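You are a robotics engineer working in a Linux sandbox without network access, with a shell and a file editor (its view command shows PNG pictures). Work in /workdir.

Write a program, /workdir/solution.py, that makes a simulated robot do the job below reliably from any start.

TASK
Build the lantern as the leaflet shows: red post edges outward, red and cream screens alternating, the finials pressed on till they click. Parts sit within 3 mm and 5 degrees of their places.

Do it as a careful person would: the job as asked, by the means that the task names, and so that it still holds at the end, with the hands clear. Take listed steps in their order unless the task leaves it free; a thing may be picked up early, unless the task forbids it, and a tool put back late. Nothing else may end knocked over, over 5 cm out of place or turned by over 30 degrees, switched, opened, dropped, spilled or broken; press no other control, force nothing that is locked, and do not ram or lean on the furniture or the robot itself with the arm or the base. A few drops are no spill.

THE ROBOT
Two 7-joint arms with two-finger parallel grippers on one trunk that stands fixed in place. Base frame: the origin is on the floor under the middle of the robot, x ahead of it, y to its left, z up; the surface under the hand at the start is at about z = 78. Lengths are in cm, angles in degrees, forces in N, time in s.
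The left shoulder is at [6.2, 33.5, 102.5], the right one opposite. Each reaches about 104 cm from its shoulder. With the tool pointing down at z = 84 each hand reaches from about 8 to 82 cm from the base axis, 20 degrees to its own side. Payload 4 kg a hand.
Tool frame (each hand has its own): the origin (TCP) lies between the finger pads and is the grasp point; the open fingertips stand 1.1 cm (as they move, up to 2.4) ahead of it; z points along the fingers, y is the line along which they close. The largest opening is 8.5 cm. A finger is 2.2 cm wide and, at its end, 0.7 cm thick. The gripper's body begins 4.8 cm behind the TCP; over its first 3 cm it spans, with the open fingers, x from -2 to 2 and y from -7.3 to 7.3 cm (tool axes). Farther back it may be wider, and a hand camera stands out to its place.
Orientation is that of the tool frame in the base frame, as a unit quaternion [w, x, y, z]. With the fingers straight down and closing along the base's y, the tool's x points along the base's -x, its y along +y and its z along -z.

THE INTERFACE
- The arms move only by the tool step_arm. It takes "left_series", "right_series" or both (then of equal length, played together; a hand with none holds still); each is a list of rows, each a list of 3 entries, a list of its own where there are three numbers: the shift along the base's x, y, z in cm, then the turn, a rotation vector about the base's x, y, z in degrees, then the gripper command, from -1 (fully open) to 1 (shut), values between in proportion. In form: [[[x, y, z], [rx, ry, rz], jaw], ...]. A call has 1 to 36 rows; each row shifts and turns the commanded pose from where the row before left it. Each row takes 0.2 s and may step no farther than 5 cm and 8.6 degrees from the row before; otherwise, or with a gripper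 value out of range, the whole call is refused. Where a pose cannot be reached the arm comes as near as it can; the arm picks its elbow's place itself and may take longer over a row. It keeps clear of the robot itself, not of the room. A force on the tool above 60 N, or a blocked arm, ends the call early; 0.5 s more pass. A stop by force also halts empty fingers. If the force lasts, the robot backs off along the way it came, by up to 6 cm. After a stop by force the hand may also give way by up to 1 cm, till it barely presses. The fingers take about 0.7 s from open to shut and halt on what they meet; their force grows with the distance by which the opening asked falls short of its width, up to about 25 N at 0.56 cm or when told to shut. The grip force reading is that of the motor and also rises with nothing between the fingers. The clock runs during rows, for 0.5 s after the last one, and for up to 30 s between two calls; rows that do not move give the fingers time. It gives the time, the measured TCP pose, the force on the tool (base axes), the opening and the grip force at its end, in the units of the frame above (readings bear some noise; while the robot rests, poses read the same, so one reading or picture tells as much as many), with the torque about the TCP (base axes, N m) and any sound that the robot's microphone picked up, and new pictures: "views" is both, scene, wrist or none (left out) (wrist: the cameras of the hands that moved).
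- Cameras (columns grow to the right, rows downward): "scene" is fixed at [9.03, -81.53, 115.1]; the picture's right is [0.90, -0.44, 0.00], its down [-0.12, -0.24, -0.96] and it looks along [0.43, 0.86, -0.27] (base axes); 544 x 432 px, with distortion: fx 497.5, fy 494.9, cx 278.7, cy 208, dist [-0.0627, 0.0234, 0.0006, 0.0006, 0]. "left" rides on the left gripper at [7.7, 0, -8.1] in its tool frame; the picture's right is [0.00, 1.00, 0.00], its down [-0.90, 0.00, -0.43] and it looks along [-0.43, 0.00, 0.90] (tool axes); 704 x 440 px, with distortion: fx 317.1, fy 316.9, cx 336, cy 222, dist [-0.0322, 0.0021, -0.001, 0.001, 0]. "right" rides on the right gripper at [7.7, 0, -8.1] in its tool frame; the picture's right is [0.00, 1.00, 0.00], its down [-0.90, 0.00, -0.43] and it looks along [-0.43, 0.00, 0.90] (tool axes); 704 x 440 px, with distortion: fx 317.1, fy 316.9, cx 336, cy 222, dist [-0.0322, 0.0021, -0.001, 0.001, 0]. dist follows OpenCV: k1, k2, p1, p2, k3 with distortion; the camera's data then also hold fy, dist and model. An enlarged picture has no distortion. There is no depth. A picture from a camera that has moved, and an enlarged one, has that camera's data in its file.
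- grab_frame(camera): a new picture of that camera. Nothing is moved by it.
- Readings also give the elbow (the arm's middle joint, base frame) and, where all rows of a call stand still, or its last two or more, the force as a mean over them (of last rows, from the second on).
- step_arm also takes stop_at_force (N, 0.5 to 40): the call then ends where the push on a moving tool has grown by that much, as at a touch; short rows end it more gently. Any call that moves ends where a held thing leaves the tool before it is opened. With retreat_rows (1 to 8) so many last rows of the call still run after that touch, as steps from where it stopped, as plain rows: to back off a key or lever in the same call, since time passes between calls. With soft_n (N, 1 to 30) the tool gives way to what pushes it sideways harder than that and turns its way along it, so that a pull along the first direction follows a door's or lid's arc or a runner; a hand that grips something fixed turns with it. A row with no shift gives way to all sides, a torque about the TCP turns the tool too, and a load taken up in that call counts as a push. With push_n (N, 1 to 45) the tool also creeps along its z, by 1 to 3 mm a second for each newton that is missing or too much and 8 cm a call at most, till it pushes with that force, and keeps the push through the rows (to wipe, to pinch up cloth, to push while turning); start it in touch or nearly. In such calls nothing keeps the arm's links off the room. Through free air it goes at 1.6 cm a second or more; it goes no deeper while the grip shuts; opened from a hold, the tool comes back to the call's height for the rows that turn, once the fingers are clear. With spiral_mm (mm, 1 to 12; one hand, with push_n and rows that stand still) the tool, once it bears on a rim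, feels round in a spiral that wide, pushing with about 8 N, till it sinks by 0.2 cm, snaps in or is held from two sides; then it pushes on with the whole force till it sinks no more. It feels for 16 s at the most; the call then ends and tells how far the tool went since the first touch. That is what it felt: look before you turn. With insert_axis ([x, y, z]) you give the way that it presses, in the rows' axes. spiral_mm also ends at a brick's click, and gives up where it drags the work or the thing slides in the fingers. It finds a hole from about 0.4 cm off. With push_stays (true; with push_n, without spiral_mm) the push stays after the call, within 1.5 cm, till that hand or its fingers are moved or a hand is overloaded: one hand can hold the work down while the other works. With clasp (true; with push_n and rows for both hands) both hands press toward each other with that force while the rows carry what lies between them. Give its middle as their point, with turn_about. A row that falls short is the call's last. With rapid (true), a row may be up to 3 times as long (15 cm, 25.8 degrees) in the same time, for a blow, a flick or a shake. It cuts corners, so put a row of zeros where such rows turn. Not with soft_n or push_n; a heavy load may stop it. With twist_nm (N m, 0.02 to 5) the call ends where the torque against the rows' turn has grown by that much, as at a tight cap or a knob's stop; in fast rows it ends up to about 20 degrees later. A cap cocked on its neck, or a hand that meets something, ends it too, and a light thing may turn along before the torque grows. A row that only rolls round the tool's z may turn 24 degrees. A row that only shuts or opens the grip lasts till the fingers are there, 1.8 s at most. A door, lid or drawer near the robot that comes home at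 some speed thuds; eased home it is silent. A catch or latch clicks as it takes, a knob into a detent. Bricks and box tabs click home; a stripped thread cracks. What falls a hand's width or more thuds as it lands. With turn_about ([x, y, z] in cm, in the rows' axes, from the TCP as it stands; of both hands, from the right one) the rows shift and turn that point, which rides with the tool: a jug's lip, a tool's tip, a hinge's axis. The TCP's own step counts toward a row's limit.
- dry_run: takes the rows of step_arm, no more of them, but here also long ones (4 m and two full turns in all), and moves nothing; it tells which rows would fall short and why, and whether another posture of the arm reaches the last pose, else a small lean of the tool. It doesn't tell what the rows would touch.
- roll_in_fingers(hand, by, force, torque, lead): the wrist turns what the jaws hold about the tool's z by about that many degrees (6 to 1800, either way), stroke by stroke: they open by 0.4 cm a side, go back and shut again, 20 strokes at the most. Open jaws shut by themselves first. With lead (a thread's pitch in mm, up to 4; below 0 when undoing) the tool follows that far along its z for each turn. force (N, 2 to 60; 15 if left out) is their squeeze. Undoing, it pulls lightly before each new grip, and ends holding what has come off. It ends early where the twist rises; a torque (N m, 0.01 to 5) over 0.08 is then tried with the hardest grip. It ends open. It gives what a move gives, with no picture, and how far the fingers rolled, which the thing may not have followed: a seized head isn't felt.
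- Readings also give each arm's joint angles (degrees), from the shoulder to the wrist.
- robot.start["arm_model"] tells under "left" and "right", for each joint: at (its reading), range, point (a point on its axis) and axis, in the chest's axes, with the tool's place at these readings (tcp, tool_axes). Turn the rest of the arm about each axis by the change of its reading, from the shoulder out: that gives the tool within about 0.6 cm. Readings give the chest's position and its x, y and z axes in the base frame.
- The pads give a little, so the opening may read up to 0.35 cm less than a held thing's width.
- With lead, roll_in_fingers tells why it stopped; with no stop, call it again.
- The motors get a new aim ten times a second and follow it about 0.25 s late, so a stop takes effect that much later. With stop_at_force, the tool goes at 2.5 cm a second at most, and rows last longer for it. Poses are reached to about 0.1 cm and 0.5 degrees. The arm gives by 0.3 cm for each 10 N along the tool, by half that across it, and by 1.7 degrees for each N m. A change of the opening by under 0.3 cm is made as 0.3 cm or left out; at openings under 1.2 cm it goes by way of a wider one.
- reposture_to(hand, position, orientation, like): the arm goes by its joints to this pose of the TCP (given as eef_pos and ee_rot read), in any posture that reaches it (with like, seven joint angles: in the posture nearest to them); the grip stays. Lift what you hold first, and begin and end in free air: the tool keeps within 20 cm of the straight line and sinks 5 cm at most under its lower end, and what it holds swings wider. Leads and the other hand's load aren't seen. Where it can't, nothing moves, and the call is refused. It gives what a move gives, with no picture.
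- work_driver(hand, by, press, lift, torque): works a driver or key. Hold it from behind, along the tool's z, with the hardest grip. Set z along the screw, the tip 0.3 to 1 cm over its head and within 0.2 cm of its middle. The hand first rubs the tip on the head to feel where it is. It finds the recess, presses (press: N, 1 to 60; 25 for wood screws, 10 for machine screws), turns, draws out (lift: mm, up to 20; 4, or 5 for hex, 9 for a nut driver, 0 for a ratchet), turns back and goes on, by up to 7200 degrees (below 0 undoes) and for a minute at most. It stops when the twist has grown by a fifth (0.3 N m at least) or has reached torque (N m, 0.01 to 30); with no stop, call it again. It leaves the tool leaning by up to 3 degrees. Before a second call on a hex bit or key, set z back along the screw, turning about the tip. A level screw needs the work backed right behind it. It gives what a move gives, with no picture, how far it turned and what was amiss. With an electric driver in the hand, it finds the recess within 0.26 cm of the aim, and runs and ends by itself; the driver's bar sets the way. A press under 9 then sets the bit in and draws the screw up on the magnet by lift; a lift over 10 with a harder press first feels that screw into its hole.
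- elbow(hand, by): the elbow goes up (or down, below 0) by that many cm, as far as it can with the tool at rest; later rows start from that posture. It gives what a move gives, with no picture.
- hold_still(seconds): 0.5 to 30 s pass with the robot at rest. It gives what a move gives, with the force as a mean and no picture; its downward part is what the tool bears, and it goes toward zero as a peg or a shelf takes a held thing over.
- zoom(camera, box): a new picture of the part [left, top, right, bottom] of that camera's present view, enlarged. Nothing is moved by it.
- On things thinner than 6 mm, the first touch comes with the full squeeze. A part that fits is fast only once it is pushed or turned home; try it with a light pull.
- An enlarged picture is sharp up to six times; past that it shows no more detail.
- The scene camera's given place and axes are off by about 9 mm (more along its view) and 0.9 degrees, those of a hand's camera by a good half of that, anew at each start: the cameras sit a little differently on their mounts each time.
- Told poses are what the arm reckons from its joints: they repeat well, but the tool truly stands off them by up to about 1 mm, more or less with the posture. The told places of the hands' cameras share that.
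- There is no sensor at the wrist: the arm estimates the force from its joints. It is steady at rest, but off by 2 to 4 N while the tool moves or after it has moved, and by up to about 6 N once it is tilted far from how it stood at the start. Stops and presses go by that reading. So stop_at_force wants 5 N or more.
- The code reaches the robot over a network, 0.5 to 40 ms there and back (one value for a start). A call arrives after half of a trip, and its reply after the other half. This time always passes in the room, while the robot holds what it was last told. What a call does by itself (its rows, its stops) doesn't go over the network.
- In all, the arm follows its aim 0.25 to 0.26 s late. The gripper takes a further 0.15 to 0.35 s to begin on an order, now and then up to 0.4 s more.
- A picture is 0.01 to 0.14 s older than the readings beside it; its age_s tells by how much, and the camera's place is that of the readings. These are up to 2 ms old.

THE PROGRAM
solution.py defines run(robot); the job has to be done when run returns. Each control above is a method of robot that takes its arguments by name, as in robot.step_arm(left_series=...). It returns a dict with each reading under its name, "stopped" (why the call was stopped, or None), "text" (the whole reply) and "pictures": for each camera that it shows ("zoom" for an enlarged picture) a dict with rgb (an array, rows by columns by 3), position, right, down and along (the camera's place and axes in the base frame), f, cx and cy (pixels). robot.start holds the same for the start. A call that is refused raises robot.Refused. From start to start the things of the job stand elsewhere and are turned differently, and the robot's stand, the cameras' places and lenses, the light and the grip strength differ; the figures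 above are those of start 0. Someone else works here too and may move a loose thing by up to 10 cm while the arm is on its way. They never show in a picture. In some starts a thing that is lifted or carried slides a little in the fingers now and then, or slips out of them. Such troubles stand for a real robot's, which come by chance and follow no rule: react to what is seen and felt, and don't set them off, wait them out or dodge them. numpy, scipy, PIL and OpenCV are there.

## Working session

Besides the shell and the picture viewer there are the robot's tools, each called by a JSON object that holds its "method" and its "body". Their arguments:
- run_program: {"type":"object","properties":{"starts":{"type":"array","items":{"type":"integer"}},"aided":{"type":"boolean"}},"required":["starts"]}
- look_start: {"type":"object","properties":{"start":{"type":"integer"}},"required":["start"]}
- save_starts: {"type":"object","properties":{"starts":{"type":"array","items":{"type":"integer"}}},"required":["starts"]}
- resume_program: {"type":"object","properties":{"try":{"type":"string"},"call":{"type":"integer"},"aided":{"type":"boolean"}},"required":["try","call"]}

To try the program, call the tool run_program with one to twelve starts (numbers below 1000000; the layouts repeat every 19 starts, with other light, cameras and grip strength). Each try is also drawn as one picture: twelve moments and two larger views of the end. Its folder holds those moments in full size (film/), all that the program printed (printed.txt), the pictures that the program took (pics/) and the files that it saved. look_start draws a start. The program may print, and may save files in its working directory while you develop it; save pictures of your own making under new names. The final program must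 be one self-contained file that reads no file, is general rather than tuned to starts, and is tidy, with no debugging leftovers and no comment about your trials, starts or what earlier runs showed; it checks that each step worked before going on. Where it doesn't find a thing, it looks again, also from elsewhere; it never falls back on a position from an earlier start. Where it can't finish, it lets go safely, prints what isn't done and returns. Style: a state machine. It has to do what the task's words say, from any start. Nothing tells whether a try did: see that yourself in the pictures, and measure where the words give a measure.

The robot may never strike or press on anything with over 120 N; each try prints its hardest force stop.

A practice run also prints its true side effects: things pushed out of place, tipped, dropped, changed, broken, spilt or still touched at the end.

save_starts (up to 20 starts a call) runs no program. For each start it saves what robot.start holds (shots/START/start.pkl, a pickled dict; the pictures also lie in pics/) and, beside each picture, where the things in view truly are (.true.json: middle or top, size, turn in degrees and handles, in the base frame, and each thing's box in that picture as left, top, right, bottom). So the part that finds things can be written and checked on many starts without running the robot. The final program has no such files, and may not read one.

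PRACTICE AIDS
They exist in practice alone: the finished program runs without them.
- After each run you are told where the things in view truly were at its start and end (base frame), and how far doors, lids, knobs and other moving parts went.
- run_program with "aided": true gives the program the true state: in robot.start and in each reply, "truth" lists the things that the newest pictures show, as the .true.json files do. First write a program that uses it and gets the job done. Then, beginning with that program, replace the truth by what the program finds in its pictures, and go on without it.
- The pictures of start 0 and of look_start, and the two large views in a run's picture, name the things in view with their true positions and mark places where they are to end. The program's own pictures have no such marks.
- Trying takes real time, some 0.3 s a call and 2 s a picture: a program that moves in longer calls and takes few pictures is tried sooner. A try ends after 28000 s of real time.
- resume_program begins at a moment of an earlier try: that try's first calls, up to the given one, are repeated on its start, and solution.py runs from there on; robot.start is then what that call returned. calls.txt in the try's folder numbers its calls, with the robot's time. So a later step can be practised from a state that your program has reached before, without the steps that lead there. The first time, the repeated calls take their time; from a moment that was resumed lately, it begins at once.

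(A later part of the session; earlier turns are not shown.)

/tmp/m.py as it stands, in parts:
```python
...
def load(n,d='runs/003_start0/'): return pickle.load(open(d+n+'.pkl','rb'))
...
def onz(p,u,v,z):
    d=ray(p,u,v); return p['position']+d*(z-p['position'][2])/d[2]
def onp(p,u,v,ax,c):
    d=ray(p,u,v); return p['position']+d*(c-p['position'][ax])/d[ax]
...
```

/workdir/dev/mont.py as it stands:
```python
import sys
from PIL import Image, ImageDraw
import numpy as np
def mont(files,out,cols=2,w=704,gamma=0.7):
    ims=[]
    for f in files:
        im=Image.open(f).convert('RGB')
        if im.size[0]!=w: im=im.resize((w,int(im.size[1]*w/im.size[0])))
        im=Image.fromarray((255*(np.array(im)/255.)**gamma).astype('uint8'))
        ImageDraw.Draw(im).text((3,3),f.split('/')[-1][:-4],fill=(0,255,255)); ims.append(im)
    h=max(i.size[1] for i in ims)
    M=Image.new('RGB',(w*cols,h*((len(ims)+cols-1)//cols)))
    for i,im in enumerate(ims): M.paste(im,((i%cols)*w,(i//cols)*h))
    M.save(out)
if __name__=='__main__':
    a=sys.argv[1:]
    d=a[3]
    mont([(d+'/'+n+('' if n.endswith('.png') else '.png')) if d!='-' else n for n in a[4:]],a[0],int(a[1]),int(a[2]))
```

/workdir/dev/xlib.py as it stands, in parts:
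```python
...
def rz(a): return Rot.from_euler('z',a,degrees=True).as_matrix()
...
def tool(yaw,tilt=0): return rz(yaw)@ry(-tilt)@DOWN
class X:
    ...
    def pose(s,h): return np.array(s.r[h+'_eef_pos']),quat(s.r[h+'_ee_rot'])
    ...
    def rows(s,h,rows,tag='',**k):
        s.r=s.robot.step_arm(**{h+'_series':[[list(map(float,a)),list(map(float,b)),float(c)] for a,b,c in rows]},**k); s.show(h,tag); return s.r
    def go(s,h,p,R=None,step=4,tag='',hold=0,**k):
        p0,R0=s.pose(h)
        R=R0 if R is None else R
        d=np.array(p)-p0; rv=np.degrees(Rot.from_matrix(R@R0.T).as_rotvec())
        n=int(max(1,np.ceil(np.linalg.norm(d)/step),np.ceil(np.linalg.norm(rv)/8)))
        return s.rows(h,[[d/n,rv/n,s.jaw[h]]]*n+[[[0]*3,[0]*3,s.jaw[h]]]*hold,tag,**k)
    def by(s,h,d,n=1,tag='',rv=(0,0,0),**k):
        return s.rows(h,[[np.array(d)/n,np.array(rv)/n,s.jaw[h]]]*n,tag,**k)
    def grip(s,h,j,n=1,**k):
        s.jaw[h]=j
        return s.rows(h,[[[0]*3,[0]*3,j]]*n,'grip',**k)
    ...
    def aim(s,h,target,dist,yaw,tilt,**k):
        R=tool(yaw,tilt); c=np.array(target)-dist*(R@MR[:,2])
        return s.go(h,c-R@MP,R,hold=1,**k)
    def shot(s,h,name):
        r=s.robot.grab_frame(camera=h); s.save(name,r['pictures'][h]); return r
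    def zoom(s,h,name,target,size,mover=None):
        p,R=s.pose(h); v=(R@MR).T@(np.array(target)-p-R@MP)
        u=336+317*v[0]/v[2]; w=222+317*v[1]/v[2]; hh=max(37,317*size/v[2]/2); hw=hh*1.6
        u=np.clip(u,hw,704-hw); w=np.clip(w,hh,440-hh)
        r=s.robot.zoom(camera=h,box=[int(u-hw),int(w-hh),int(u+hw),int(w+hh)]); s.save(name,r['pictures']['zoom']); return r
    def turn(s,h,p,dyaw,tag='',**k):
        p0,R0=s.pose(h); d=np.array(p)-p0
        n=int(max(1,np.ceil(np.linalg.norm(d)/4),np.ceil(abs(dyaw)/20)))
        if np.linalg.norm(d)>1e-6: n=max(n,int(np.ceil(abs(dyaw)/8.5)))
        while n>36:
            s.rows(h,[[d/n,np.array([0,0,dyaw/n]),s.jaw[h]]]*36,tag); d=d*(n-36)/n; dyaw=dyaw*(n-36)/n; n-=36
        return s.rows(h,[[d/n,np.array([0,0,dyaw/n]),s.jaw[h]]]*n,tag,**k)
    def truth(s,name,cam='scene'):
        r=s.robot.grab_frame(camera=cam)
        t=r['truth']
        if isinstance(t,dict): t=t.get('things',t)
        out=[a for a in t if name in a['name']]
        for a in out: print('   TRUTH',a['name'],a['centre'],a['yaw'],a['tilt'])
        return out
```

View /tmp/a.png

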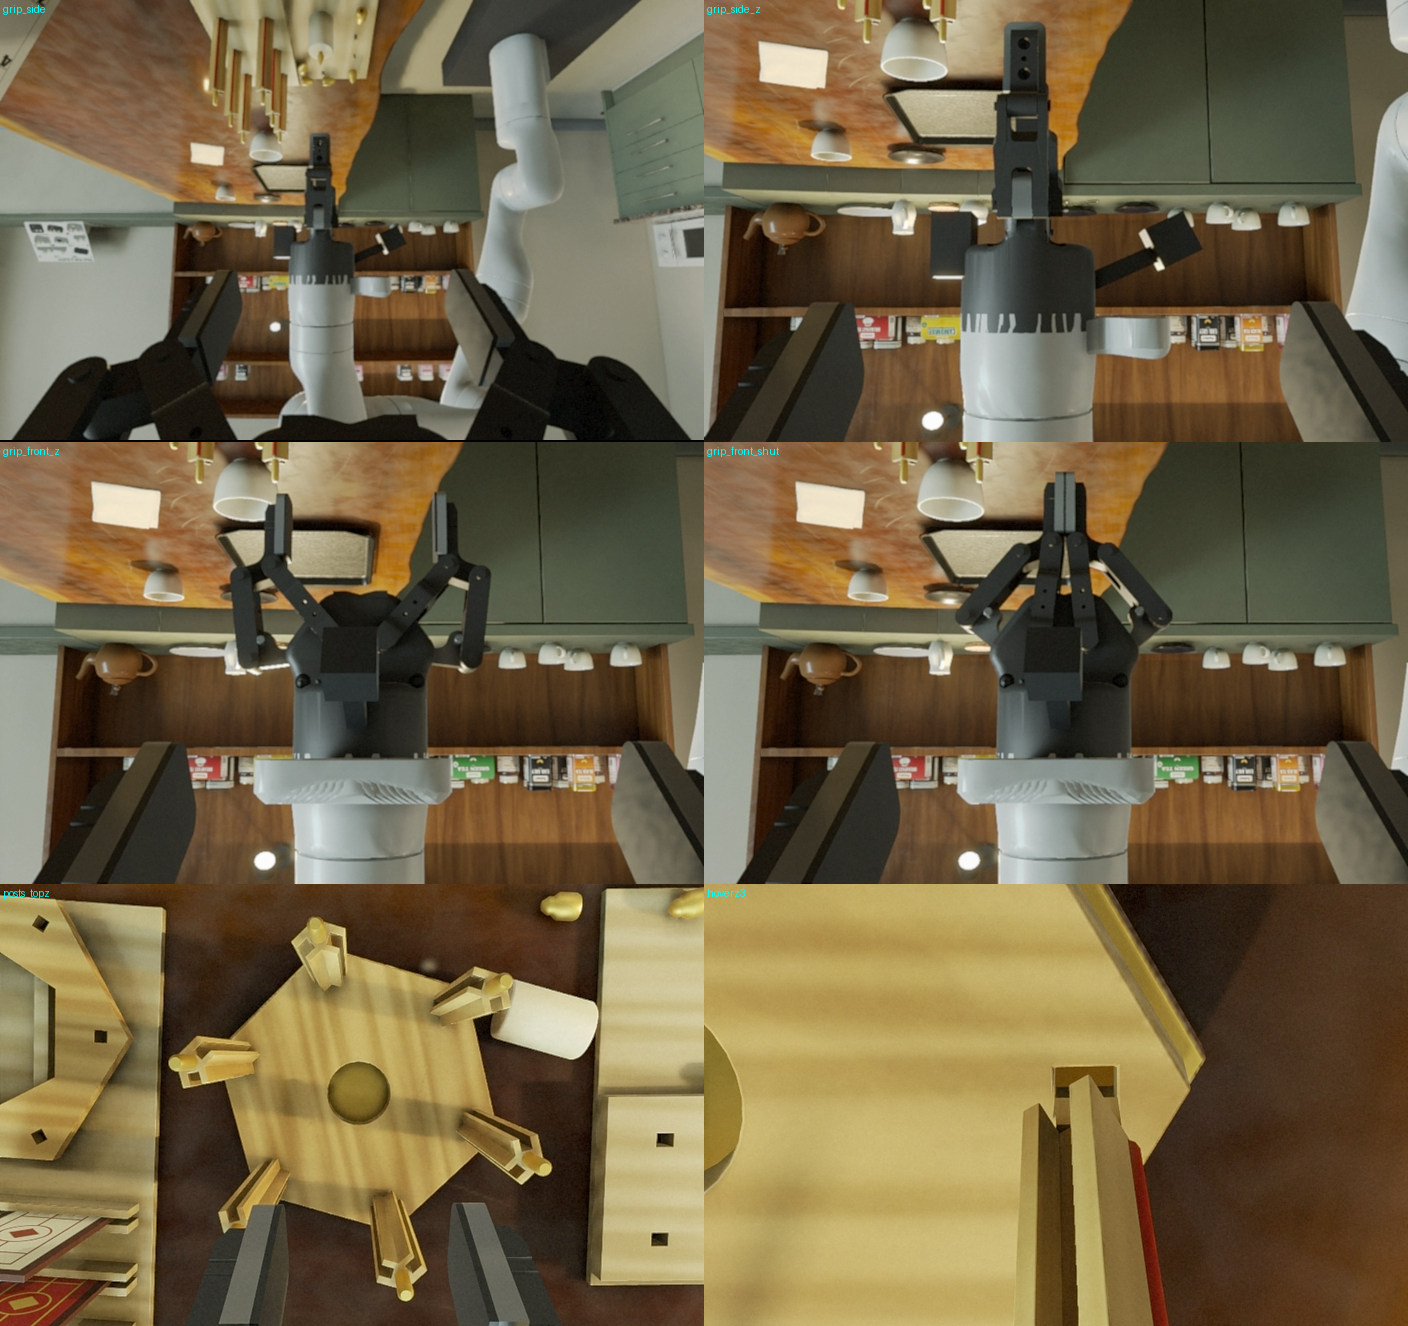

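```bash
cd /workdir; tail -3 runs/004_start0/calls.txt; cat > /tmp/m2.py <<'EOF'
import sys; sys.path.insert(0,'/tmp')
from m import *
p=load('grip_side_z','runs/004_start8/')
for n,uv,y in [('tip',(1025,22),12-4.9),('fl',(1005,60),12-4.9),('fr',(1045,60),12-4.9),('body l',(962,290),12),('body r',(1094,290),12),('body top',(1000,243),12),('box',(931,213),10),('box',(970,213),10),('box',(931,277),10),('cam',(1184,212),11),('cam',(1203,250),11),('cam',(1140,232),11),('cam',(1160,271),11),('mod',(1170,318),10),('mod',(1165,358),10),('arm',(965,415),12),('arm',(1088,415),12)]:
    q=onp(p,uv[0]-704,uv[1],1,y); print(n,(np.array([44-q[0],105-q[2]])).round(2))
p=load('grip_front_z','runs/004_start8/')
for n,uv,y in [('tip',(285,494),12),('pad out',(277,500),11),('fin out',(265,507),11),('kn',(231,570),11),('kn',(240,668),11),('palm',(360,591),12),('cam',(323,628),3.5),('cam',(378,628),3.5),('mod',(254,760),6),('mod',(452,760),6),('body',(293,700),12),('body',(430,700),12)]:
    q=onp(p,uv[0],uv[1]-442,1,y); print(n,(np.array([44-q[0],105-q[2]])).round(2))
p=load('grip_front_shut','runs/004_start8/')
for n,uv,y in [('tip',(1065,472),11),('pad out',(1056,478),11),('fin out',(1044,485),11),('f2',(1043,535),11),('kn',(1015,548),11),('kn',(956,622),11),('kn',(1172,622),11)]:
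    q=onp(p,uv[0]-704,uv[1]-442,1,y); print(n,(np.array([44-q[0],105-q[2]])).round(2))
p=load('fin_top')
P=np.array([onz(p,u-704,v,79.7) for u,v in [(1218,129),(1263,300),(1190,124),(1245,320),(1070,155),(1121,352),(1037,199),(1069,333),(1002,208),(1034,340),(966,252),(972,290)]])[:,:2]
a=(P[10]+P[11])/2-(P[0]+P[1])/2; a/=np.linalg.norm(a); o=(P[0]+P[1])/2
for i in range(0,12,2): print('fin',((P[i]+P[i+1])/2-o)@a, np.linalg.norm(P[i]-P[i+1])/2)
p=load('ring_all')
P=np.array([onz(p,u,v-884,81) for u,v in [(290,952),(458,967),(529,1120),(432,1259),(263,1244),(192,1090)]]); c=P.mean(0); print('ring',c,np.linalg.norm(P-c,axis=1))
P=np.array([onz(p,u,v-884,81) for u,v in [(274,918),(481,936),(567,1124),(447,1293),(242,1275),(156,1086)]]); print(np.linalg.norm(P-c,axis=1))
P=np.array([onz(p,u,v-884,81) for u,v in [(371,986),(471,1054),(461,1174),(350,1226),(251,1157),(260,1037)]]); print(np.linalg.norm(P-c,axis=1))
print('hole',onz(p,539,1120-884,81)-onz(p,520,1120-884,81))
print('rtray',[(onz(p,u,v-884,78.8)-c).round(2) for u,v in [(161,911),(591,949)]])
p=load('tray_top')
print('ltray',[onz(p,u,v-442,z).round(2) for u,v,z in [(26,516,78.8),(597,513,78.8),(272,591,79.7),(405,590,79.7),(539,589,79.7),(272,750,79.7),(405,750,79.7),(539,749,79.7)]])
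p=load('post_top'); print(onz(p,115,40,80.5), onz(p,127,30,78.8))
p=load('lz2','runs/002_start0/')
P=np.array([onz(p,u,v-550,80) for u,v in [(601,672),(582,752),(488,637),(470,717),(478,675),(433,666),(455,660),(452,684)]]); print(P.round(2))
EOF
python3 /tmp/m2.py
cat > dev/e3.py <<'EOF'
def run(robot):
    x=X(robot); L='left'; Rr='right'
    x.jaw[L]=0.1
    c=np.array([44.6,-2.9,0]); yaw=0
    S=[(52.1,-34.0),(57.4,-24.0),(61.1,-34.7),(52.9,-23.6),(56.6,-34.3),(61.9,-24.3)]
    for i,psi in enumerate([43,163,283,103,223,343]):
        y0=-95; y1=(psi-90)%180-180
        P=np.array([*S[i],0]); x.jaw[Rr]=0.4
        x.turn(Rr,P+[0,0,107.5],y0-yaw); x.go(Rr,P+[0,0,96],tool(y0)); x.go(Rr,P+[0,0,90.6],tool(y0))
        x.grip(Rr,1); x.by(Rr,[0,0,2],4); x.go(Rr,P+[0,0,107.5])
        B=c+rz(psi)@[6.93,0,0]
        x.turn(Rr,B+[0,0,107.5],y1-y0); yaw=y1
        x.go(Rr,B+[0,0,105.2],tool(y1),hold=1)
        x.shot(Rr,'hover%d'%i); x.zoom(Rr,'hoverz%d'%i,B+[0,0,93],10)
        x.by(Rr,[0,0,-2],10,'ins',stop_at_force=6)
        if x.pose(Rr)[0][2]>103.8:
            x.zoom(Rr,'stuck%d'%i,B+[0,0,93],10)
            x.rows(Rr,[[[0]*3,[0]*3,1]]*5,'spiral',push_n=10,spiral_mm=3)
        x.go(Rr,[*x.pose(Rr)[0][:2],92.2],step=0.5,tag='ins2',stop_at_force=8)
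        x.grip(Rr,0.4); x.by(Rr,[0,0,16],4)
    x.truth('screen')
    # ring
    rc=np.array([40.1,-27.8,0]); ga=-5+180  # grip direction: outer flat
    G=rc+rz(ga)@[6.85,0,0]; y0=-95
    x.jaw[Rr]=-0.3
    x.turn(Rr,G+[0,0,100],y0-yaw); x.go(Rr,G+[0,0,87],tool(y0)); x.shot(Rr,'ring_pre'); x.go(Rr,G+[0,0,81.7],tool(y0)); x.grip(Rr,1)
    x.by(Rr,[0,0,2],4); x.go(Rr,G+[0,0,100]); x.shot(Rr,'ring_held'); x.truth('ring')
    G2=c+rz(163)@[6.85,0,0]
    x.turn(Rr,G2+[0,0,100],-12); x.go(Rr,G2+[0,0,97],tool(-107),hold=1); x.shot(Rr,'ring_hover'); x.truth('ring')
    x.by(Rr,[0,0,-3.2],16,'ins',stop_at_force=6)
    if x.pose(Rr)[0][2]>95:
        x.shot(Rr,'ring_stuck')
        x.rows(Rr,[[[0]*3,[0]*3,1]]*5,'spiral',push_n=10,spiral_mm=3)
    x.grip(Rr,-0.3); x.by(Rr,[0,0,12],4); x.shot(Rr,'ring_on'); x.truth('ring')
    x.turn(Rr,[38,-35,112],107)
    # finial
    x.go(L,[35,20,100],tool(0)); x.shot(L,'fin')
EOF
cat dev/xlib.py dev/e3.py > solution.py
```

```text
90 156.1 s grab_frame
91 156.2 s zoom
92 158.8 s step_arm
tip [0.46 1.39]
fl [-0.51 -0.62]
fr [ 1.47 -0.62]
body l [ -3.1  -11.75]
body r [  4.05 -11.76]
body top [-1.08 -9.19]
box [-4.52 -7.84]
box [-2.48 -7.84]
box [ -4.41 -11.16]
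cam [ 8.87 -7.65]
cam [ 9.81 -9.69]
cam [ 6.48 -8.72]
cam [  7.49 -10.8 ]
mod [  7.77 -13.24]
mod [  7.46 -15.22]
arm [ -2.79 -18.25]
arm [  3.66 -18.26]
tip [-3.95  1.76]
pad out [-4.22  0.99]
fin out [-4.88  0.58]
kn [-6.64 -3.07]
kn [-5.93 -8.5 ]
palm [ 0.42 -4.01]
cam [-0.72 -7.79]
cam [ 1.6 -7.8]
mod [ -3.98 -13.31]
mod [  4.87 -13.31]
body [ -3.2  -10.13]
body [  4.28 -10.14]
tip [0.47 2.64]
pad out [-0.03  2.29]
fin out [-0.7   1.87]
f2 [-0.72 -1.07]
kn [-2.26 -1.82]
kn [-5.38 -5.99]
kn [ 6.33 -6.  ]
fin 0.0 0.7711571956902555
fin 0.20974781633269998 0.8877972586419605
fin 1.3074543224942172 0.887299208764569
fin 1.6924780392864607 0.6006778163359494
fin 2.005440767186932 0.5921675788669307
fin 2.4183040366958832 0.16770476677507623
ring [ 40.15734899 -27.56023278  81.        ] [8.14509555 8.16481108 8.16100258 8.18168829 8.18572044 8.16989426]
[ 9.95462606 10.02826814 10.0101398   9.97927405  9.99203151  9.91323204]
[5.78140717 5.87382749 5.86877076 5.8469888  5.85130116 5.87263136]
hole [-0.0025558   0.91930052  0.        ]
rtray [array([-10.01, -10.34,  -2.2 ]), array([-8.14, 11.94, -2.2 ])]
ltray [array([31.59, 14.48, 78.8 ]), array([31.38, 36.31, 78.8 ]), array([34.5 , 23.99, 79.7 ]), array([34.44, 28.91, 79.7 ]), array([34.38, 33.86, 79.7 ]), array([40.38, 24.01, 79.7 ]), array([40.36, 28.94, 79.7 ]), array([40.3, 33.9, 79.7])]
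[45.47063277 14.4277786  80.5       ] [45.15995039 14.4030989  78.8       ]
[[39.11 12.8  80.  ]
 [42.75 12.01 80.  ]
 [37.6   7.48 80.  ]
 [41.11  6.52 80.  ]
 [39.23  6.97 80.  ]
 [38.84  4.85 80.  ]
 [38.58  5.9  80.  ]
 [39.63  5.72 80.  ]]
```

{"method": "resume_program", "body": {"try": "004_start0", "call": 92, "aided": true}}

```text
start 0: the program ran to its end; ended at 316 s after 106 calls; force stops 0; side effects: none; picture: runs/005_start0/film.png
truly, at the start (base frame, cm): lantern base middle [44.6, -2.9, 79.3], turned 13.0 degrees; battery candle middle [39.5, 8.4, 80.0], turned -16.0 degrees; top ring middle [40.1, -27.8, 80.5], turned -95.0 degrees; lantern post middle [48.0, 32.1, 86.7], turned -90.0 degrees; lantern screen middle [52.1, -34.0, 84.7], turned -95.0 degrees; lantern post middle [48.0, 25.1, 86.7], turned -90.0 degrees; lantern screen middle [52.9, -23.6, 84.7], turned -95.0 degrees; lantern post middle [48.0, 18.1, 86.7], turned -90.0 degrees; lantern screen middle [57.4, -24.0, 84.7], turned -95.0 degrees; lantern post middle [55.0, 32.1, 86.7], turned -90.0 degrees; lantern screen middle [56.6, -34.3, 84.7], turned -95.0 degrees; lantern post middle [55.0, 25.1, 86.7], turned -90.0 degrees; lantern screen middle [61.1, -34.7, 84.7], turned -95.0 degrees; lantern post middle [55.0, 18.1, 86.7], turned -90.0 degrees; lantern screen middle [61.9, -24.3, 84.7], turned -95.0 degrees; brass finial middle [32.2, 19.0, 79.7], turned -72.0 degrees
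truly, at the end (base frame, cm): lantern base middle [44.6, -2.9, 79.3], turned 13.0 degrees; battery candle middle [39.5, 8.4, 80.0], turned -16.0 degrees; top ring middle [44.6, -2.9, 93.2], turned -106.0 degrees; lantern post middle [46.9, 4.6, 87.1], turned 73.0 degrees; lantern screen middle [49.6, 1.8, 86.6], turned -47.0 degrees; lantern post middle [52.2, -1.1, 87.1], turned 13.0 degrees; lantern screen middle [43.0, 3.8, 86.6], turned -167.0 degrees; lantern post middle [50.0, -8.7, 87.1], turned -47.0 degrees; lantern screen middle [38.0, -0.9, 86.6], turned -106.0 degrees; lantern post middle [39.2, 2.8, 87.1], turned 133.0 degrees; lantern screen middle [39.6, -7.7, 86.6], turned -47.0 degrees; lantern post middle [36.9, -4.7, 87.0], turned -167.0 degrees; lantern screen middle [46.1, -9.7, 86.6], turned -167.0 degrees; lantern post middle [42.3, -10.5, 87.1], turned -107.0 degrees; lantern screen middle [51.2, -4.9, 86.6], turned -107.0 degrees; brass finial middle [32.4, 19.1, 79.7], turned 14.0 degrees
0.06, -0.06] o 5.59 0.1 q [-18.9, 17.1, -37.1, 129.9, 16.6, 37.5, 55.1] STOP None
 t 297.2 right [33.21, -27.26, 81.72] [-0.001, 0.738, 0.675, 0.0] F [0.4, -0.3, 0.9] T [0.16, 0.12, -0.12] o 5.59 0.1 q [-10.8, 24.8, -28.5, 134.5, 26.8, 26.0, 45.0] STOP None
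grip t 298.5 right [33.18, -27.25, 81.75] [-0.001, 0.738, 0.675, 0.0] F [-0.4, -0.9, 1.1] T [0.24, -0.07, -0.15] o 3.31 24.9 q [-10.7, 24.8, -28.5, 134.5, 26.8, 26.1, 44.9] STOP None
 t 299.9 right [33.27, -27.21, 83.65] [-0.001, 0.738, 0.675, -0.001] F [0.0, -0.1, -0.7] T [0.13, 0.07, -0.15] o 3.31 25.2 q [-14.0, 21.9, -32.2, 133.0, 23.0, 30.3, 48.4] STOP None
 t 301.4 right [33.21, -27.19, 100.11] [0.002, 0.738, 0.675, 0.001] F [-0.6, -2.2, -1.8] T [0.41, 0.02, -0.11] o 3.31 24.3 q [-29.0, 0.2, -40.5, 115.3, 0.3, 64.4, 73.3] STOP None
   TRUTH top ring [40.0, -27.8, 98.8] -95.0 0
 t 303.7 right [38.07, -0.85, 99.87] [-0.001, 0.805, 0.593, 0.001] F [-0.4, -1.1, -2.9] T [0.2, -0.01, -0.04] o 3.31 24.5 q [17.4, 27.9, -42.5, 86.8, 19.3, 72.8, 10.4] STOP None
 t 304.6 right [38.0, -0.93, 97.08] [0.003, 0.802, 0.597, 0.001] F [-2.1, -1.8, -2.2] T [0.38, -0.22, -0.01] o 3.31 25.2 q [18.1, 29.3, -41.6, 90.1, 20.8, 68.5, 9.5] STOP None
   TRUTH top ring [44.5, -2.9, 95.9] -106.0 0
ins t 308.4 right [38.03, -0.91, 94.45] [0.003, 0.802, 0.597, 0.001] F [-1.5, 0.4, -0.1] T [0.07, 0.03, -0.04] o 3.31 25.0 q [18.7, 30.9, -40.6, 92.8, 22.1, 64.4, 8.3] STOP stopped in row 15 (right hand): the force on the tool changed by as much as was asked; the commanded pose now lies on the row's line, as far along as the tool got
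    >> ["stopped in row 15 (right hand): the force on the tool changed by as much as was asked; the commanded pose now lies on the row's line, as far along as the tool got"]
grip t 309.7 right [38.03, -0.91, 94.44] [0.003, 0.802, 0.597, 0.001] F [-1.5, 0.2, -0.4] T [0.05, -0.04, -0.03] o 5.57 0.0 q [18.7, 30.9, -40.5, 92.8, 22.1, 64.4, 8.3] STOP None
 t 311.0 right [38.02, -0.95, 106.48] [0.002, 0.802, 0.597, 0.002] F [0.3, -2.5, -0.5] T [0.41, 0.06, -0.17] o 5.57 0.0 q [18.1, 24.9, -42.5, 77.9, 17.0, 83.4, 13.4] STOP None
   TRUTH top ring [44.6, -2.9, 93.2] -106.0 0
 t 314.5 right [38.04, -35.09, 111.86] [0.003, 0.001, 1.0, 0.0] F [0.8, -0.8, 0.1] T [0.21, 0.23, 0.08] o 5.57 0.1 q [-68.0, 32.1, -105.5, 91.0, 31.2, 97.0, 144.3] STOP None
 t 316.0 left [34.93, 19.99, 99.97] [0.0, 0.0, 1.0, -0.001] F [-0.7, 1.4, -0.1] T [-0.14, 0.0, 0.0] o 3.84 0.1 q [-14.6, 7.4, -42.6, 109.8, 5.4, 64.8, 149.9] STOP None
```

```bash
cd /workdir; grep -E "^(ins|push|spiral)|first touch" runs/005_start0/printed.txt | sed 's/q \[[^]]*\]//; s/(right hand).*//' | cut -c1-220; python3 dev/mont.py /tmp/a.png 2 704 runs/005_start0 hover1 hoverz1 hover4 hoverz4 ring_hover ring_on
```

```text
ins t 173.4 right [49.69, 1.78, 103.19] [-0.003, 0.399, 0.917, 0.0] F [0.3, -1.8, -1.6] T [0.33, 0.14, -0.17] o 0.39 21.9  STOP None
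ins2 t 178.3 right [49.68, 1.79, 92.47] [-0.003, 0.399, 0.917, 0.0] F [-1.8, -0.2, 3.0] T [0.09, -0.1, -0.1] o 0.39 21.0  STOP None
ins t 195.1 right [37.96, -0.82, 103.17] [0.001, 0.804, 0.595, 0.001] F [-1.8, -1.6, -0.2] T [0.33, -0.18, -0.03] o 0.39 21.3  STOP None
ins2 t 200.2 right [37.97, -0.91, 92.56] [0.001, 0.803, 0.596, 0.001] F [-1.5, 0.3, 0.3] T [-0.21, -0.1, -0.19] o 0.39 21.6  STOP stopped in row 22 
ins t 217.5 right [46.12, -9.65, 103.17] [-0.001, 0.993, 0.115, 0.0] F [-0.3, -2.8, -0.5] T [0.55, 0.05, -0.06] o 0.39 21.4  STOP None
ins2 t 222.4 right [46.13, -9.71, 92.41] [0.0, 0.993, 0.115, 0.001] F [-1.1, -2.6, 4.7] T [0.25, -0.01, -0.13] o 0.39 21.3  STOP None
ins t 239.5 right [43.05, 3.83, 103.27] [0.0, 0.993, 0.114, 0.002] F [0.9, 0.0, 0.4] T [0.1, 0.2, 0.02] o 0.39 21.4  STOP None
ins2 t 244.6 right [43.04, 3.86, 92.52] [0.0, 0.993, 0.114, 0.003] F [-1.0, -0.6, 5.2] T [0.04, 0.0, -0.02] o 0.39 20.8  STOP None
ins t 263.7 right [39.59, -7.68, 103.15] [0.002, 0.398, 0.917, 0.001] F [-1.6, -0.8, 0.5] T [0.24, -0.16, -0.12] o 0.39 21.3  STOP None
ins2 t 268.6 right [39.63, -7.65, 92.52] [0.002, 0.398, 0.917, 0.001] F [-0.7, -3.0, 6.3] T [0.33, 0.07, -0.03] o 0.39 20.8  STOP None
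ins t 284.9 right [51.25, -4.84, 103.19] [-0.002, 0.804, 0.595, 0.0] F [0.6, -1.8, -0.8] T [0.41, 0.19, -0.07] o 0.39 20.9  STOP None
ins2 t 289.8 right [51.31, -4.91, 92.47] [-0.002, 0.804, 0.595, 0.0] F [-1.4, -0.9, 5.0] T [0.18, 0.0, 0.01] o 0.39 21.4  STOP None
ins t 308.4 right [38.03, -0.91, 94.45] [0.003, 0.802, 0.597, 0.001] F [-1.5, 0.4, -0.1] T [0.07, 0.03, -0.04] o 3.31 25.0  STOP stopped in row 15 
```

View /tmp/a.png

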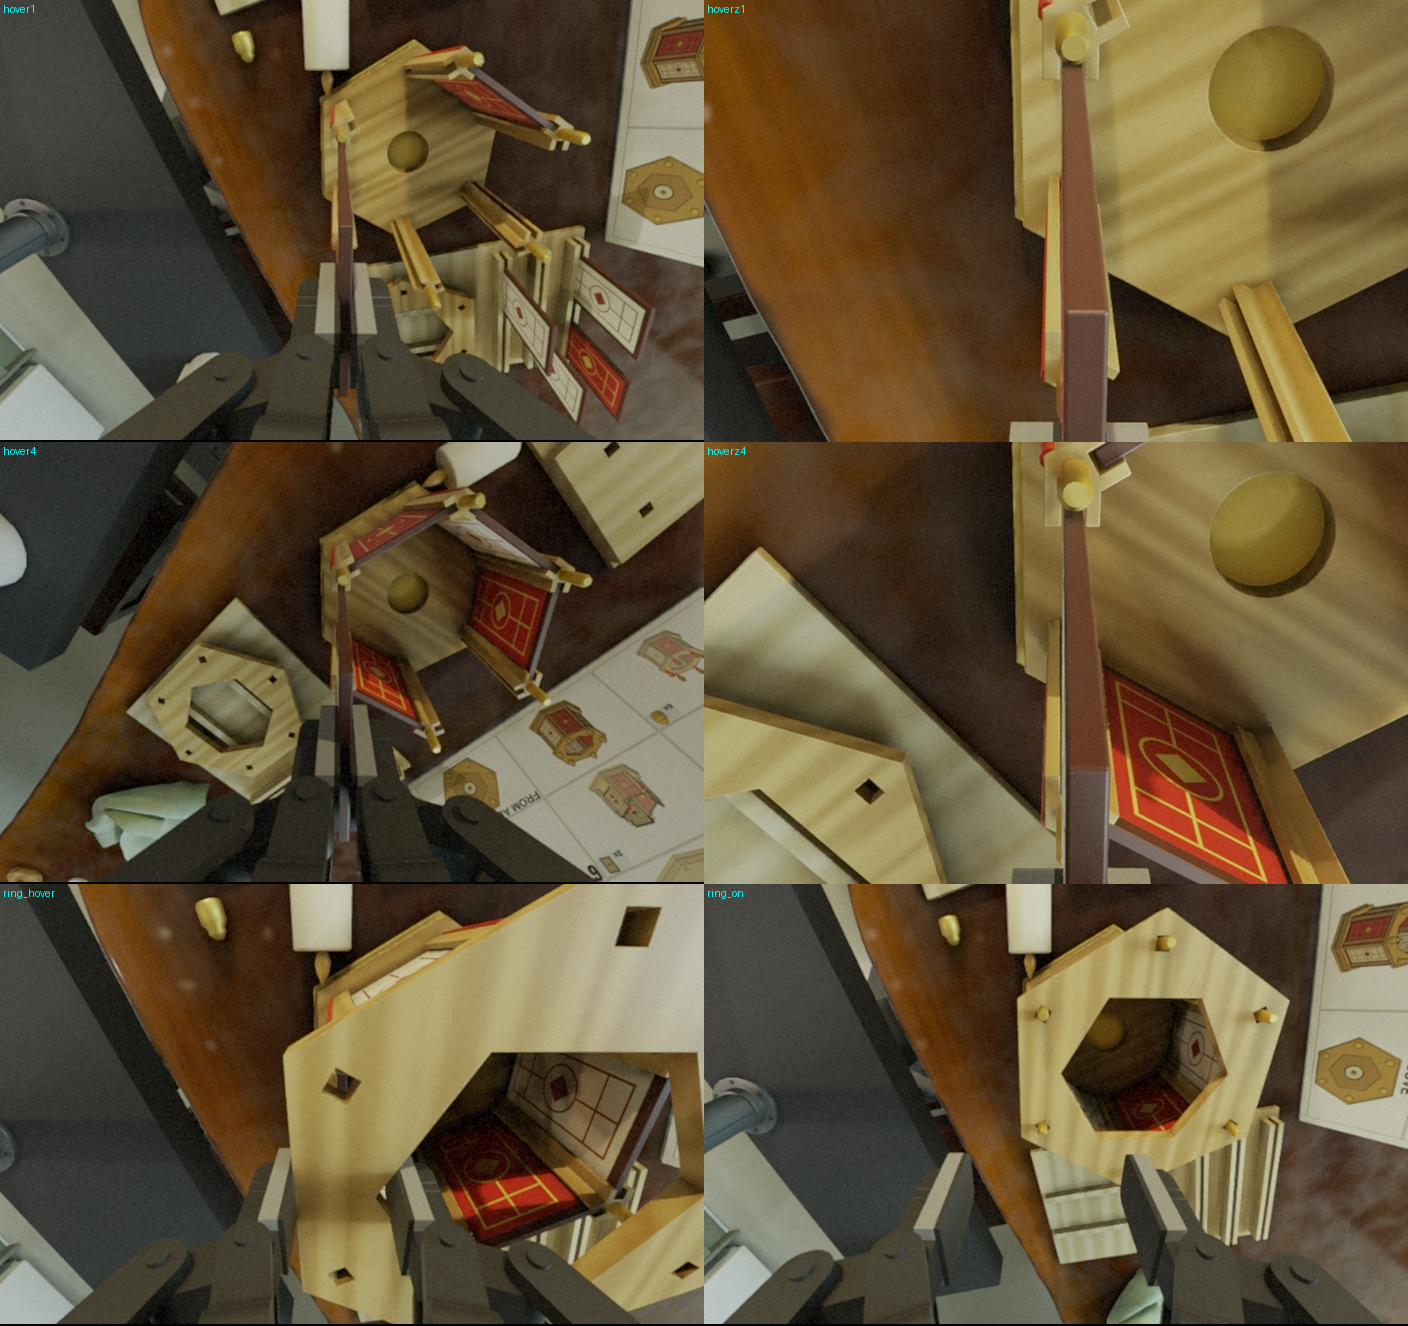

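```bash
cd /workdir; tail -2 runs/005_start0/calls.txt; cat > dev/e4.py <<'EOF'
def run(robot):
    x=X(robot); L='left'; Rr='right'
    x.jaw[L]=0.15; x.jaw[Rr]=-0.3
    C=np.array([32.4,19.1,79.7]); k=rz(-75)@[1,0,0]
    R=tool(105,30); tip=C-0.27*k+[0,0,-0.35]; P=tip-2.33*R[:,2]
    x.go(L,[33,20,100],tool(105)); x.go(L,P+[0,0,8],R); x.go(L,P+[0,0,3],R,hold=1); x.zoom(L,'pre',C,6)
    x.go(L,P,R,step=0.5,stop_at_force=8); x.grip(L,1); x.zoom(L,'held0',C,6)
    x.by(L,[0,0,2],2); x.by(L,[0,0,20],5)
    R2=tool(110,-60); pin=np.array([46.9,4.72,94.75]); f=rz(110)@[1,0,0]
    P2=pin+[0,0,0.95]-0.35*f-2.33*R2[:,2]
    x.go(L,P2+[0,0,6],R2); x.go(L,P2+[0,0,3],R2,hold=1); x.shot(L,'hover3'); x.zoom(L,'hover3z',pin+[0,0,2],8)
    x.go(Rr,[40,-18,100],tool(0)); x.aim(Rr,pin+[0,0,1],22,20,50) 
    x.go(L,P2+[0,0,0.5],R2,hold=1); x.zoom(L,'hoverz',pin,6); x.zoom(Rr,'side',pin+[0,0,1],7)
    x.by(L,[0,0,-1.6],16,'ins',stop_at_force=6); x.zoom(Rr,'side1',pin,7)
    for i in range(8):
        r=x.rows(L,[[[0,0,-0.15],[0]*3,1],[[0]*3,[0]*3,1],[[0]*3,[0]*3,1]],'push')
        if 'click' in r['text'] or r['left_wrist_force'][2]>30: print(r.keys()); break
    x.zoom(Rr,'side2',pin,7)
    x.by(L,[0,0,0.4],2)
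    x.grip(L,0.15); x.by(L,[0,0,6],3); x.zoom(Rr,'side3',pin,7); x.truth('finial','left')
    x.go(Rr,[40,-25,105],tool(0)); x.go(L,[38,20,105],tool(110))
    x.shot(L,'after')
EOF
cat dev/xlib.py dev/e4.py > solution.py
```

```text
197 316.0 s step_arm
198 316.0 s grab_frame
```

{"method": "resume_program", "body": {"try": "005_start0", "call": 198, "aided": true}}

```text
start 0: the program ran to its end; ended at 361 s after 37 calls; force stops 0; side effects: none; picture: runs/006_start0/film.png
truly, at the start (base frame, cm): lantern base middle [44.6, -2.9, 79.3], turned 13.0 degrees; battery candle middle [39.5, 8.4, 80.0], turned -16.0 degrees; top ring middle [40.1, -27.8, 80.5], turned -95.0 degrees; lantern post middle [48.0, 32.1, 86.7], turned -90.0 degrees; lantern screen middle [52.1, -34.0, 84.7], turned -95.0 degrees; lantern post middle [48.0, 25.1, 86.7], turned -90.0 degrees; lantern screen middle [52.9, -23.6, 84.7], turned -95.0 degrees; lantern post middle [48.0, 18.1, 86.7], turned -90.0 degrees; lantern screen middle [57.4, -24.0, 84.7], turned -95.0 degrees; lantern post middle [55.0, 32.1, 86.7], turned -90.0 degrees; lantern screen middle [56.6, -34.3, 84.7], turned -95.0 degrees; lantern post middle [55.0, 25.1, 86.7], turned -90.0 degrees; lantern screen middle [61.1, -34.7, 84.7], turned -95.0 degrees; lantern post middle [55.0, 18.1, 86.7], turned -90.0 degrees; lantern screen middle [61.9, -24.3, 84.7], turned -95.0 degrees; brass finial middle [32.2, 19.0, 79.7], turned -72.0 degrees
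truly, at the end (base frame, cm): lantern base middle [44.6, -2.9, 79.3], turned 13.0 degrees; battery candle middle [39.5, 8.4, 80.0], turned -16.0 degrees; top ring middle [44.5, -3.0, 93.2], turned -107.0 degrees; lantern post middle [46.9, 4.5, 87.1], turned 73.0 degrees; lantern screen middle [49.6, 1.8, 86.6], turned -47.0 degrees; lantern post middle [52.2, -1.1, 87.0], turned 13.0 degrees; lantern screen middle [43.0, 3.8, 86.6], turned -168.0 degrees; lantern post middle [50.0, -8.7, 87.0], turned -47.0 degrees; lantern post middle [39.2, 2.8, 87.0], turned 133.0 degrees; lantern screen middle [39.6, -7.7, 86.6], turned -47.0 degrees; lantern post middle [36.9, -4.7, 87.0], turned -167.0 degrees; lantern screen middle [46.1, -9.7, 86.6], turned -167.0 degrees; lantern post middle [42.3, -10.4, 87.1], turned -107.0 degrees; brass finial middle [46.9, 4.6, 95.1], turned 89.0 degrees; brass finial middle [42.2, 34.7, 79.7], turned -2.0 degrees; brass finial middle [44.1, 23.4, 79.7], turned 0.0 degrees
.7] T [0.08, 0.85, -0.64] o 1.77 24.3 q [-36.9, 40.7, -56.4, 129.1, -100.4, 21.0, 162.7] STOP None
push t 342.6 left [46.36, 6.24, 95.95] [0.288, 0.709, -0.494, 0.413] F [2.2, 2.6, 8.1] T [-0.02, 0.86, -0.66] o 1.77 25.2 q [-36.8, 40.7, -56.1, 129.1, -100.8, 21.2, 163.2] STOP None
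push t 343.7 left [46.4, 6.18, 95.91] [0.289, 0.707, -0.494, 0.416] F [2.4, 2.2, 11.6] T [-0.06, 0.86, -0.69] o 1.77 24.6 q [-36.5, 40.8, -55.7, 129.2, -101.6, 21.7, 164.3] STOP None
push t 344.9 left [46.39, 6.22, 95.87] [0.29, 0.706, -0.495, 0.416] F [2.4, 2.1, 13.0] T [-0.11, 0.77, -0.69] o 1.77 25.1 q [-36.5, 40.9, -55.4, 129.3, -101.8, 22.0, 164.8] STOP None
push t 345.9 left [46.39, 6.14, 95.84] [0.29, 0.706, -0.495, 0.416] F [2.7, 2.3, 15.6] T [-0.21, 0.74, -0.64] o 1.77 24.5 q [-36.3, 41.0, -55.4, 129.2, -101.7, 21.9, 164.6] STOP None
push t 347.1 left [46.39, 6.14, 95.83] [0.291, 0.705, -0.495, 0.416] F [2.4, 2.5, 17.9] T [-0.21, 0.77, -0.66] o 1.77 25.0 q [-36.3, 41.1, -55.3, 129.2, -101.7, 22.1, 164.8] STOP None
push t 348.2 left [46.39, 6.08, 95.81] [0.292, 0.704, -0.494, 0.418] F [1.9, 3.2, 22.6] T [-0.36, 0.82, -0.66] o 1.77 24.0 q [-35.6, 40.6, -54.0, 129.3, -101.9, 23.3, 165.0] STOP None
push t 349.3 left [46.41, 6.1, 95.81] [0.292, 0.703, -0.494, 0.419] F [1.3, 3.2, 24.8] T [-0.36, 0.82, -0.63] o 1.77 25.3 q [-35.6, 40.7, -53.9, 129.3, -101.8, 23.5, 165.1] STOP None
push t 350.4 left [46.38, 6.08, 95.8] [0.293, 0.702, -0.494, 0.421] F [1.4, 3.2, 28.3] T [-0.38, 0.81, -0.65] o 1.77 24.7 q [-35.5, 40.8, -53.6, 129.4, -102.4, 24.0, 165.9] STOP None
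 t 351.5 left [46.4, 6.11, 95.82] [0.292, 0.704, -0.495, 0.417] F [1.5, 2.4, 20.8] T [-0.27, 0.79, -0.62] o 1.77 25.3 q [-35.6, 40.5, -54.0, 129.2, -101.4, 23.3, 164.5] STOP None
grip t 353.5 left [46.37, 6.13, 95.86] [0.291, 0.705, -0.494, 0.417] F [3.1, 1.2, 0.1] T [0.01, 0.9, -0.73] o 3.63 0.0 q [-35.6, 40.3, -53.9, 129.3, -101.3, 23.5, 164.2] STOP None
 t 354.6 left [46.44, 6.29, 100.94] [0.288, 0.71, -0.496, 0.409] F [0.4, 1.2, -0.5] T [-0.04, 0.69, -0.53] o 3.63 0.0 q [-41.5, 32.8, -60.9, 125.4, -79.1, 23.3, 134.8] STOP None
   TRUTH brass finial [46.9, 4.6, 95.1] 89.0 0
 t 357.7 right [39.86, -25.01, 104.99] [0.001, -0.003, 1.0, 0.004] F [-0.2, -0.2, -0.1] T [0.06, -0.01, -0.17] o 5.57 0.0 q [-46.8, 29.9, -90.3, 97.9, 29.8, 82.9, 133.1] STOP None
 t 360.9 left [37.97, 19.94, 104.95] [-0.001, 0.819, -0.574, 0.0] F [0.2, 0.6, -0.6] T [-0.2, 0.08, 0.09] o 3.63 0.0 q [-4.0, 7.5, -29.7, 99.0, 4.0, 74.5, 43.6] STOP None
```

```bash
cd /workdir; sed 's/q \[[^]]*\]//; s/(left hand).*//' runs/006_start0/printed.txt | cut -c1-200 | sed -n 4,22p; python3 dev/mont.py /tmp/a.png 3 560 runs/006_start0 pre held0 hover3 hover3z hoverz side side1 side2 side3
```

```text
 t 323.9 left [32.6, 18.22, 81.34] [-0.157, 0.767, -0.588, -0.204] F [-2.5, -0.8, 0.3] T [0.0, -0.49, -0.02] o 3.52 0.1  STOP None
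grip t 325.2 left [32.53, 18.2, 81.45] [-0.157, 0.766, -0.589, -0.204] F [-3.2, -0.9, 2.8] T [-0.1, -0.37, -0.09] o 1.77 24.9  STOP None
 t 326.3 left [32.57, 18.25, 83.31] [-0.157, 0.767, -0.588, -0.204] F [-1.6, -0.8, -0.7] T [-0.03, -0.5, -0.06] o 1.77 24.6  STOP None
 t 327.8 left [32.55, 18.21, 103.35] [-0.157, 0.767, -0.589, -0.203] F [-1.1, -0.6, -0.1] T [-0.12, -0.34, 0.01] o 1.77 24.6  STOP None
 t 330.9 left [46.38, 6.39, 102.9] [0.287, 0.709, -0.499, 0.407] F [1.7, 1.5, 0.8] T [0.19, 0.82, -0.62] o 1.77 25.5  STOP None
 t 331.9 left [46.3, 6.25, 99.8] [0.287, 0.71, -0.495, 0.411] F [2.4, 1.7, 0.5] T [0.05, 0.88, -0.69] o 1.77 24.8  STOP None
 t 334.0 right [40.01, -18.01, 99.97] [0.0, 0.001, 1.0, -0.002] F [0.5, -1.8, -0.3] T [0.37, 0.07, -0.02] o 5.57 0.0  STOP None
 t 336.3 right [37.4, 1.24, 102.04] [0.414, -0.158, 0.893, 0.073] F [1.5, -2.7, -2.2] T [0.37, 0.07, 0.34] o 5.57 0.0  STOP None
 t 337.2 left [46.39, 6.25, 97.34] [0.287, 0.71, -0.496, 0.41] F [1.9, 1.1, 1.3] T [0.31, 0.84, -0.7] o 1.77 24.2  STOP None
ins t 341.4 left [46.35, 6.26, 95.97] [0.288, 0.709, -0.495, 0.412] F [2.1, 2.2, 5.7] T [0.08, 0.85, -0.64] o 1.77 24.3  STOP None
push t 342.6 left [46.36, 6.24, 95.95] [0.288, 0.709, -0.494, 0.413] F [2.2, 2.6, 8.1] T [-0.02, 0.86, -0.66] o 1.77 25.2  STOP None
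push t 343.7 left [46.4, 6.18, 95.91] [0.289, 0.707, -0.494, 0.416] F [2.4, 2.2, 11.6] T [-0.06, 0.86, -0.69] o 1.77 24.6  STOP None
push t 344.9 left [46.39, 6.22, 95.87] [0.29, 0.706, -0.495, 0.416] F [2.4, 2.1, 13.0] T [-0.11, 0.77, -0.69] o 1.77 25.1  STOP None
push t 345.9 left [46.39, 6.14, 95.84] [0.29, 0.706, -0.495, 0.416] F [2.7, 2.3, 15.6] T [-0.21, 0.74, -0.64] o 1.77 24.5  STOP None
push t 347.1 left [46.39, 6.14, 95.83] [0.291, 0.705, -0.495, 0.416] F [2.4, 2.5, 17.9] T [-0.21, 0.77, -0.66] o 1.77 25.0  STOP None
push t 348.2 left [46.39, 6.08, 95.81] [0.292, 0.704, -0.494, 0.418] F [1.9, 3.2, 22.6] T [-0.36, 0.82, -0.66] o 1.77 24.0  STOP None
push t 349.3 left [46.41, 6.1, 95.81] [0.292, 0.703, -0.494, 0.419] F [1.3, 3.2, 24.8] T [-0.36, 0.82, -0.63] o 1.77 25.3  STOP None
push t 350.4 left [46.38, 6.08, 95.8] [0.293, 0.702, -0.494, 0.421] F [1.4, 3.2, 28.3] T [-0.38, 0.81, -0.65] o 1.77 24.7  STOP None
 t 351.5 left [46.4, 6.11, 95.82] [0.292, 0.704, -0.495, 0.417] F [1.5, 2.4, 20.8] T [-0.27, 0.79, -0.62] o 1.77 25.3  STOP None
```

View /tmp/a.png

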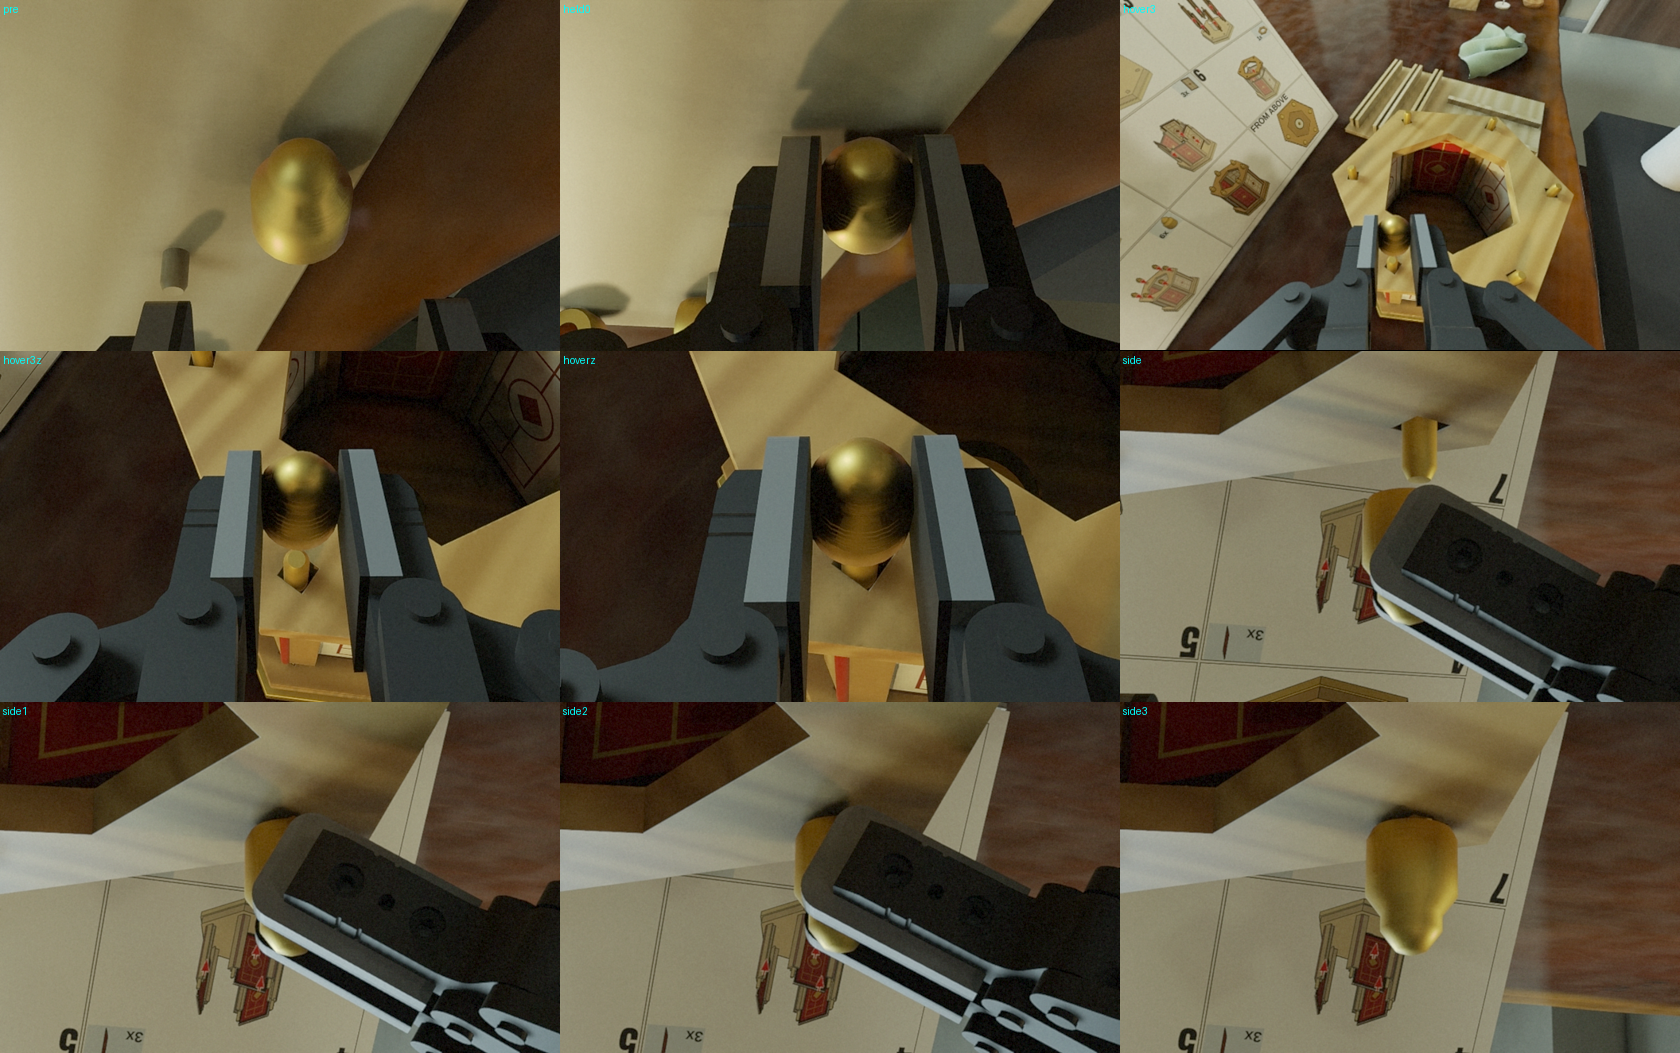

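```bash
cd /workdir; tail -2 runs/006_start0/calls.txt; cat > dev/e5.py <<'EOF'
def run(robot):
    x=X(robot); L='left'; Rr='right'
    x.jaw[L]=1; x.jaw[Rr]=-0.3
    pin=np.array([46.87,4.62,96.35])
    x.go(L,pin+[0,0,6],tool(110))
    x.go(Rr,[40,-18,100],tool(0)); x.aim(Rr,pin+[0,0,-1],22,20,50) 
    x.go(L,pin+[0,0,3],tool(110),hold=1); x.zoom(Rr,'side',pin,7)
    x.by(L,[0,0,-1.6],16,'ins',stop_at_force=5)
    for i in range(10):
        r=x.rows(L,[[[0,0,-0.12],[0]*3,1],[[0]*3,[0]*3,1],[[0]*3,[0]*3,1]],'push')
        if 'click' in r['text'] or r['left_wrist_force'][2]>36: print(r.keys()); print(r['text']); break
    x.zoom(Rr,'side2',pin,7)
    x.by(L,[0,0,4],3); x.zoom(Rr,'side3',pin,7); x.truth('finial','left')
    x.go(Rr,[40,-25,105],tool(0)); x.go(L,[38,20,105],tool(110))
    x.shot(L,'after')
EOF
cat dev/xlib.py dev/e5.py > solution.py
```

```text
234 360.9 s step_arm
235 360.9 s grab_frame
```

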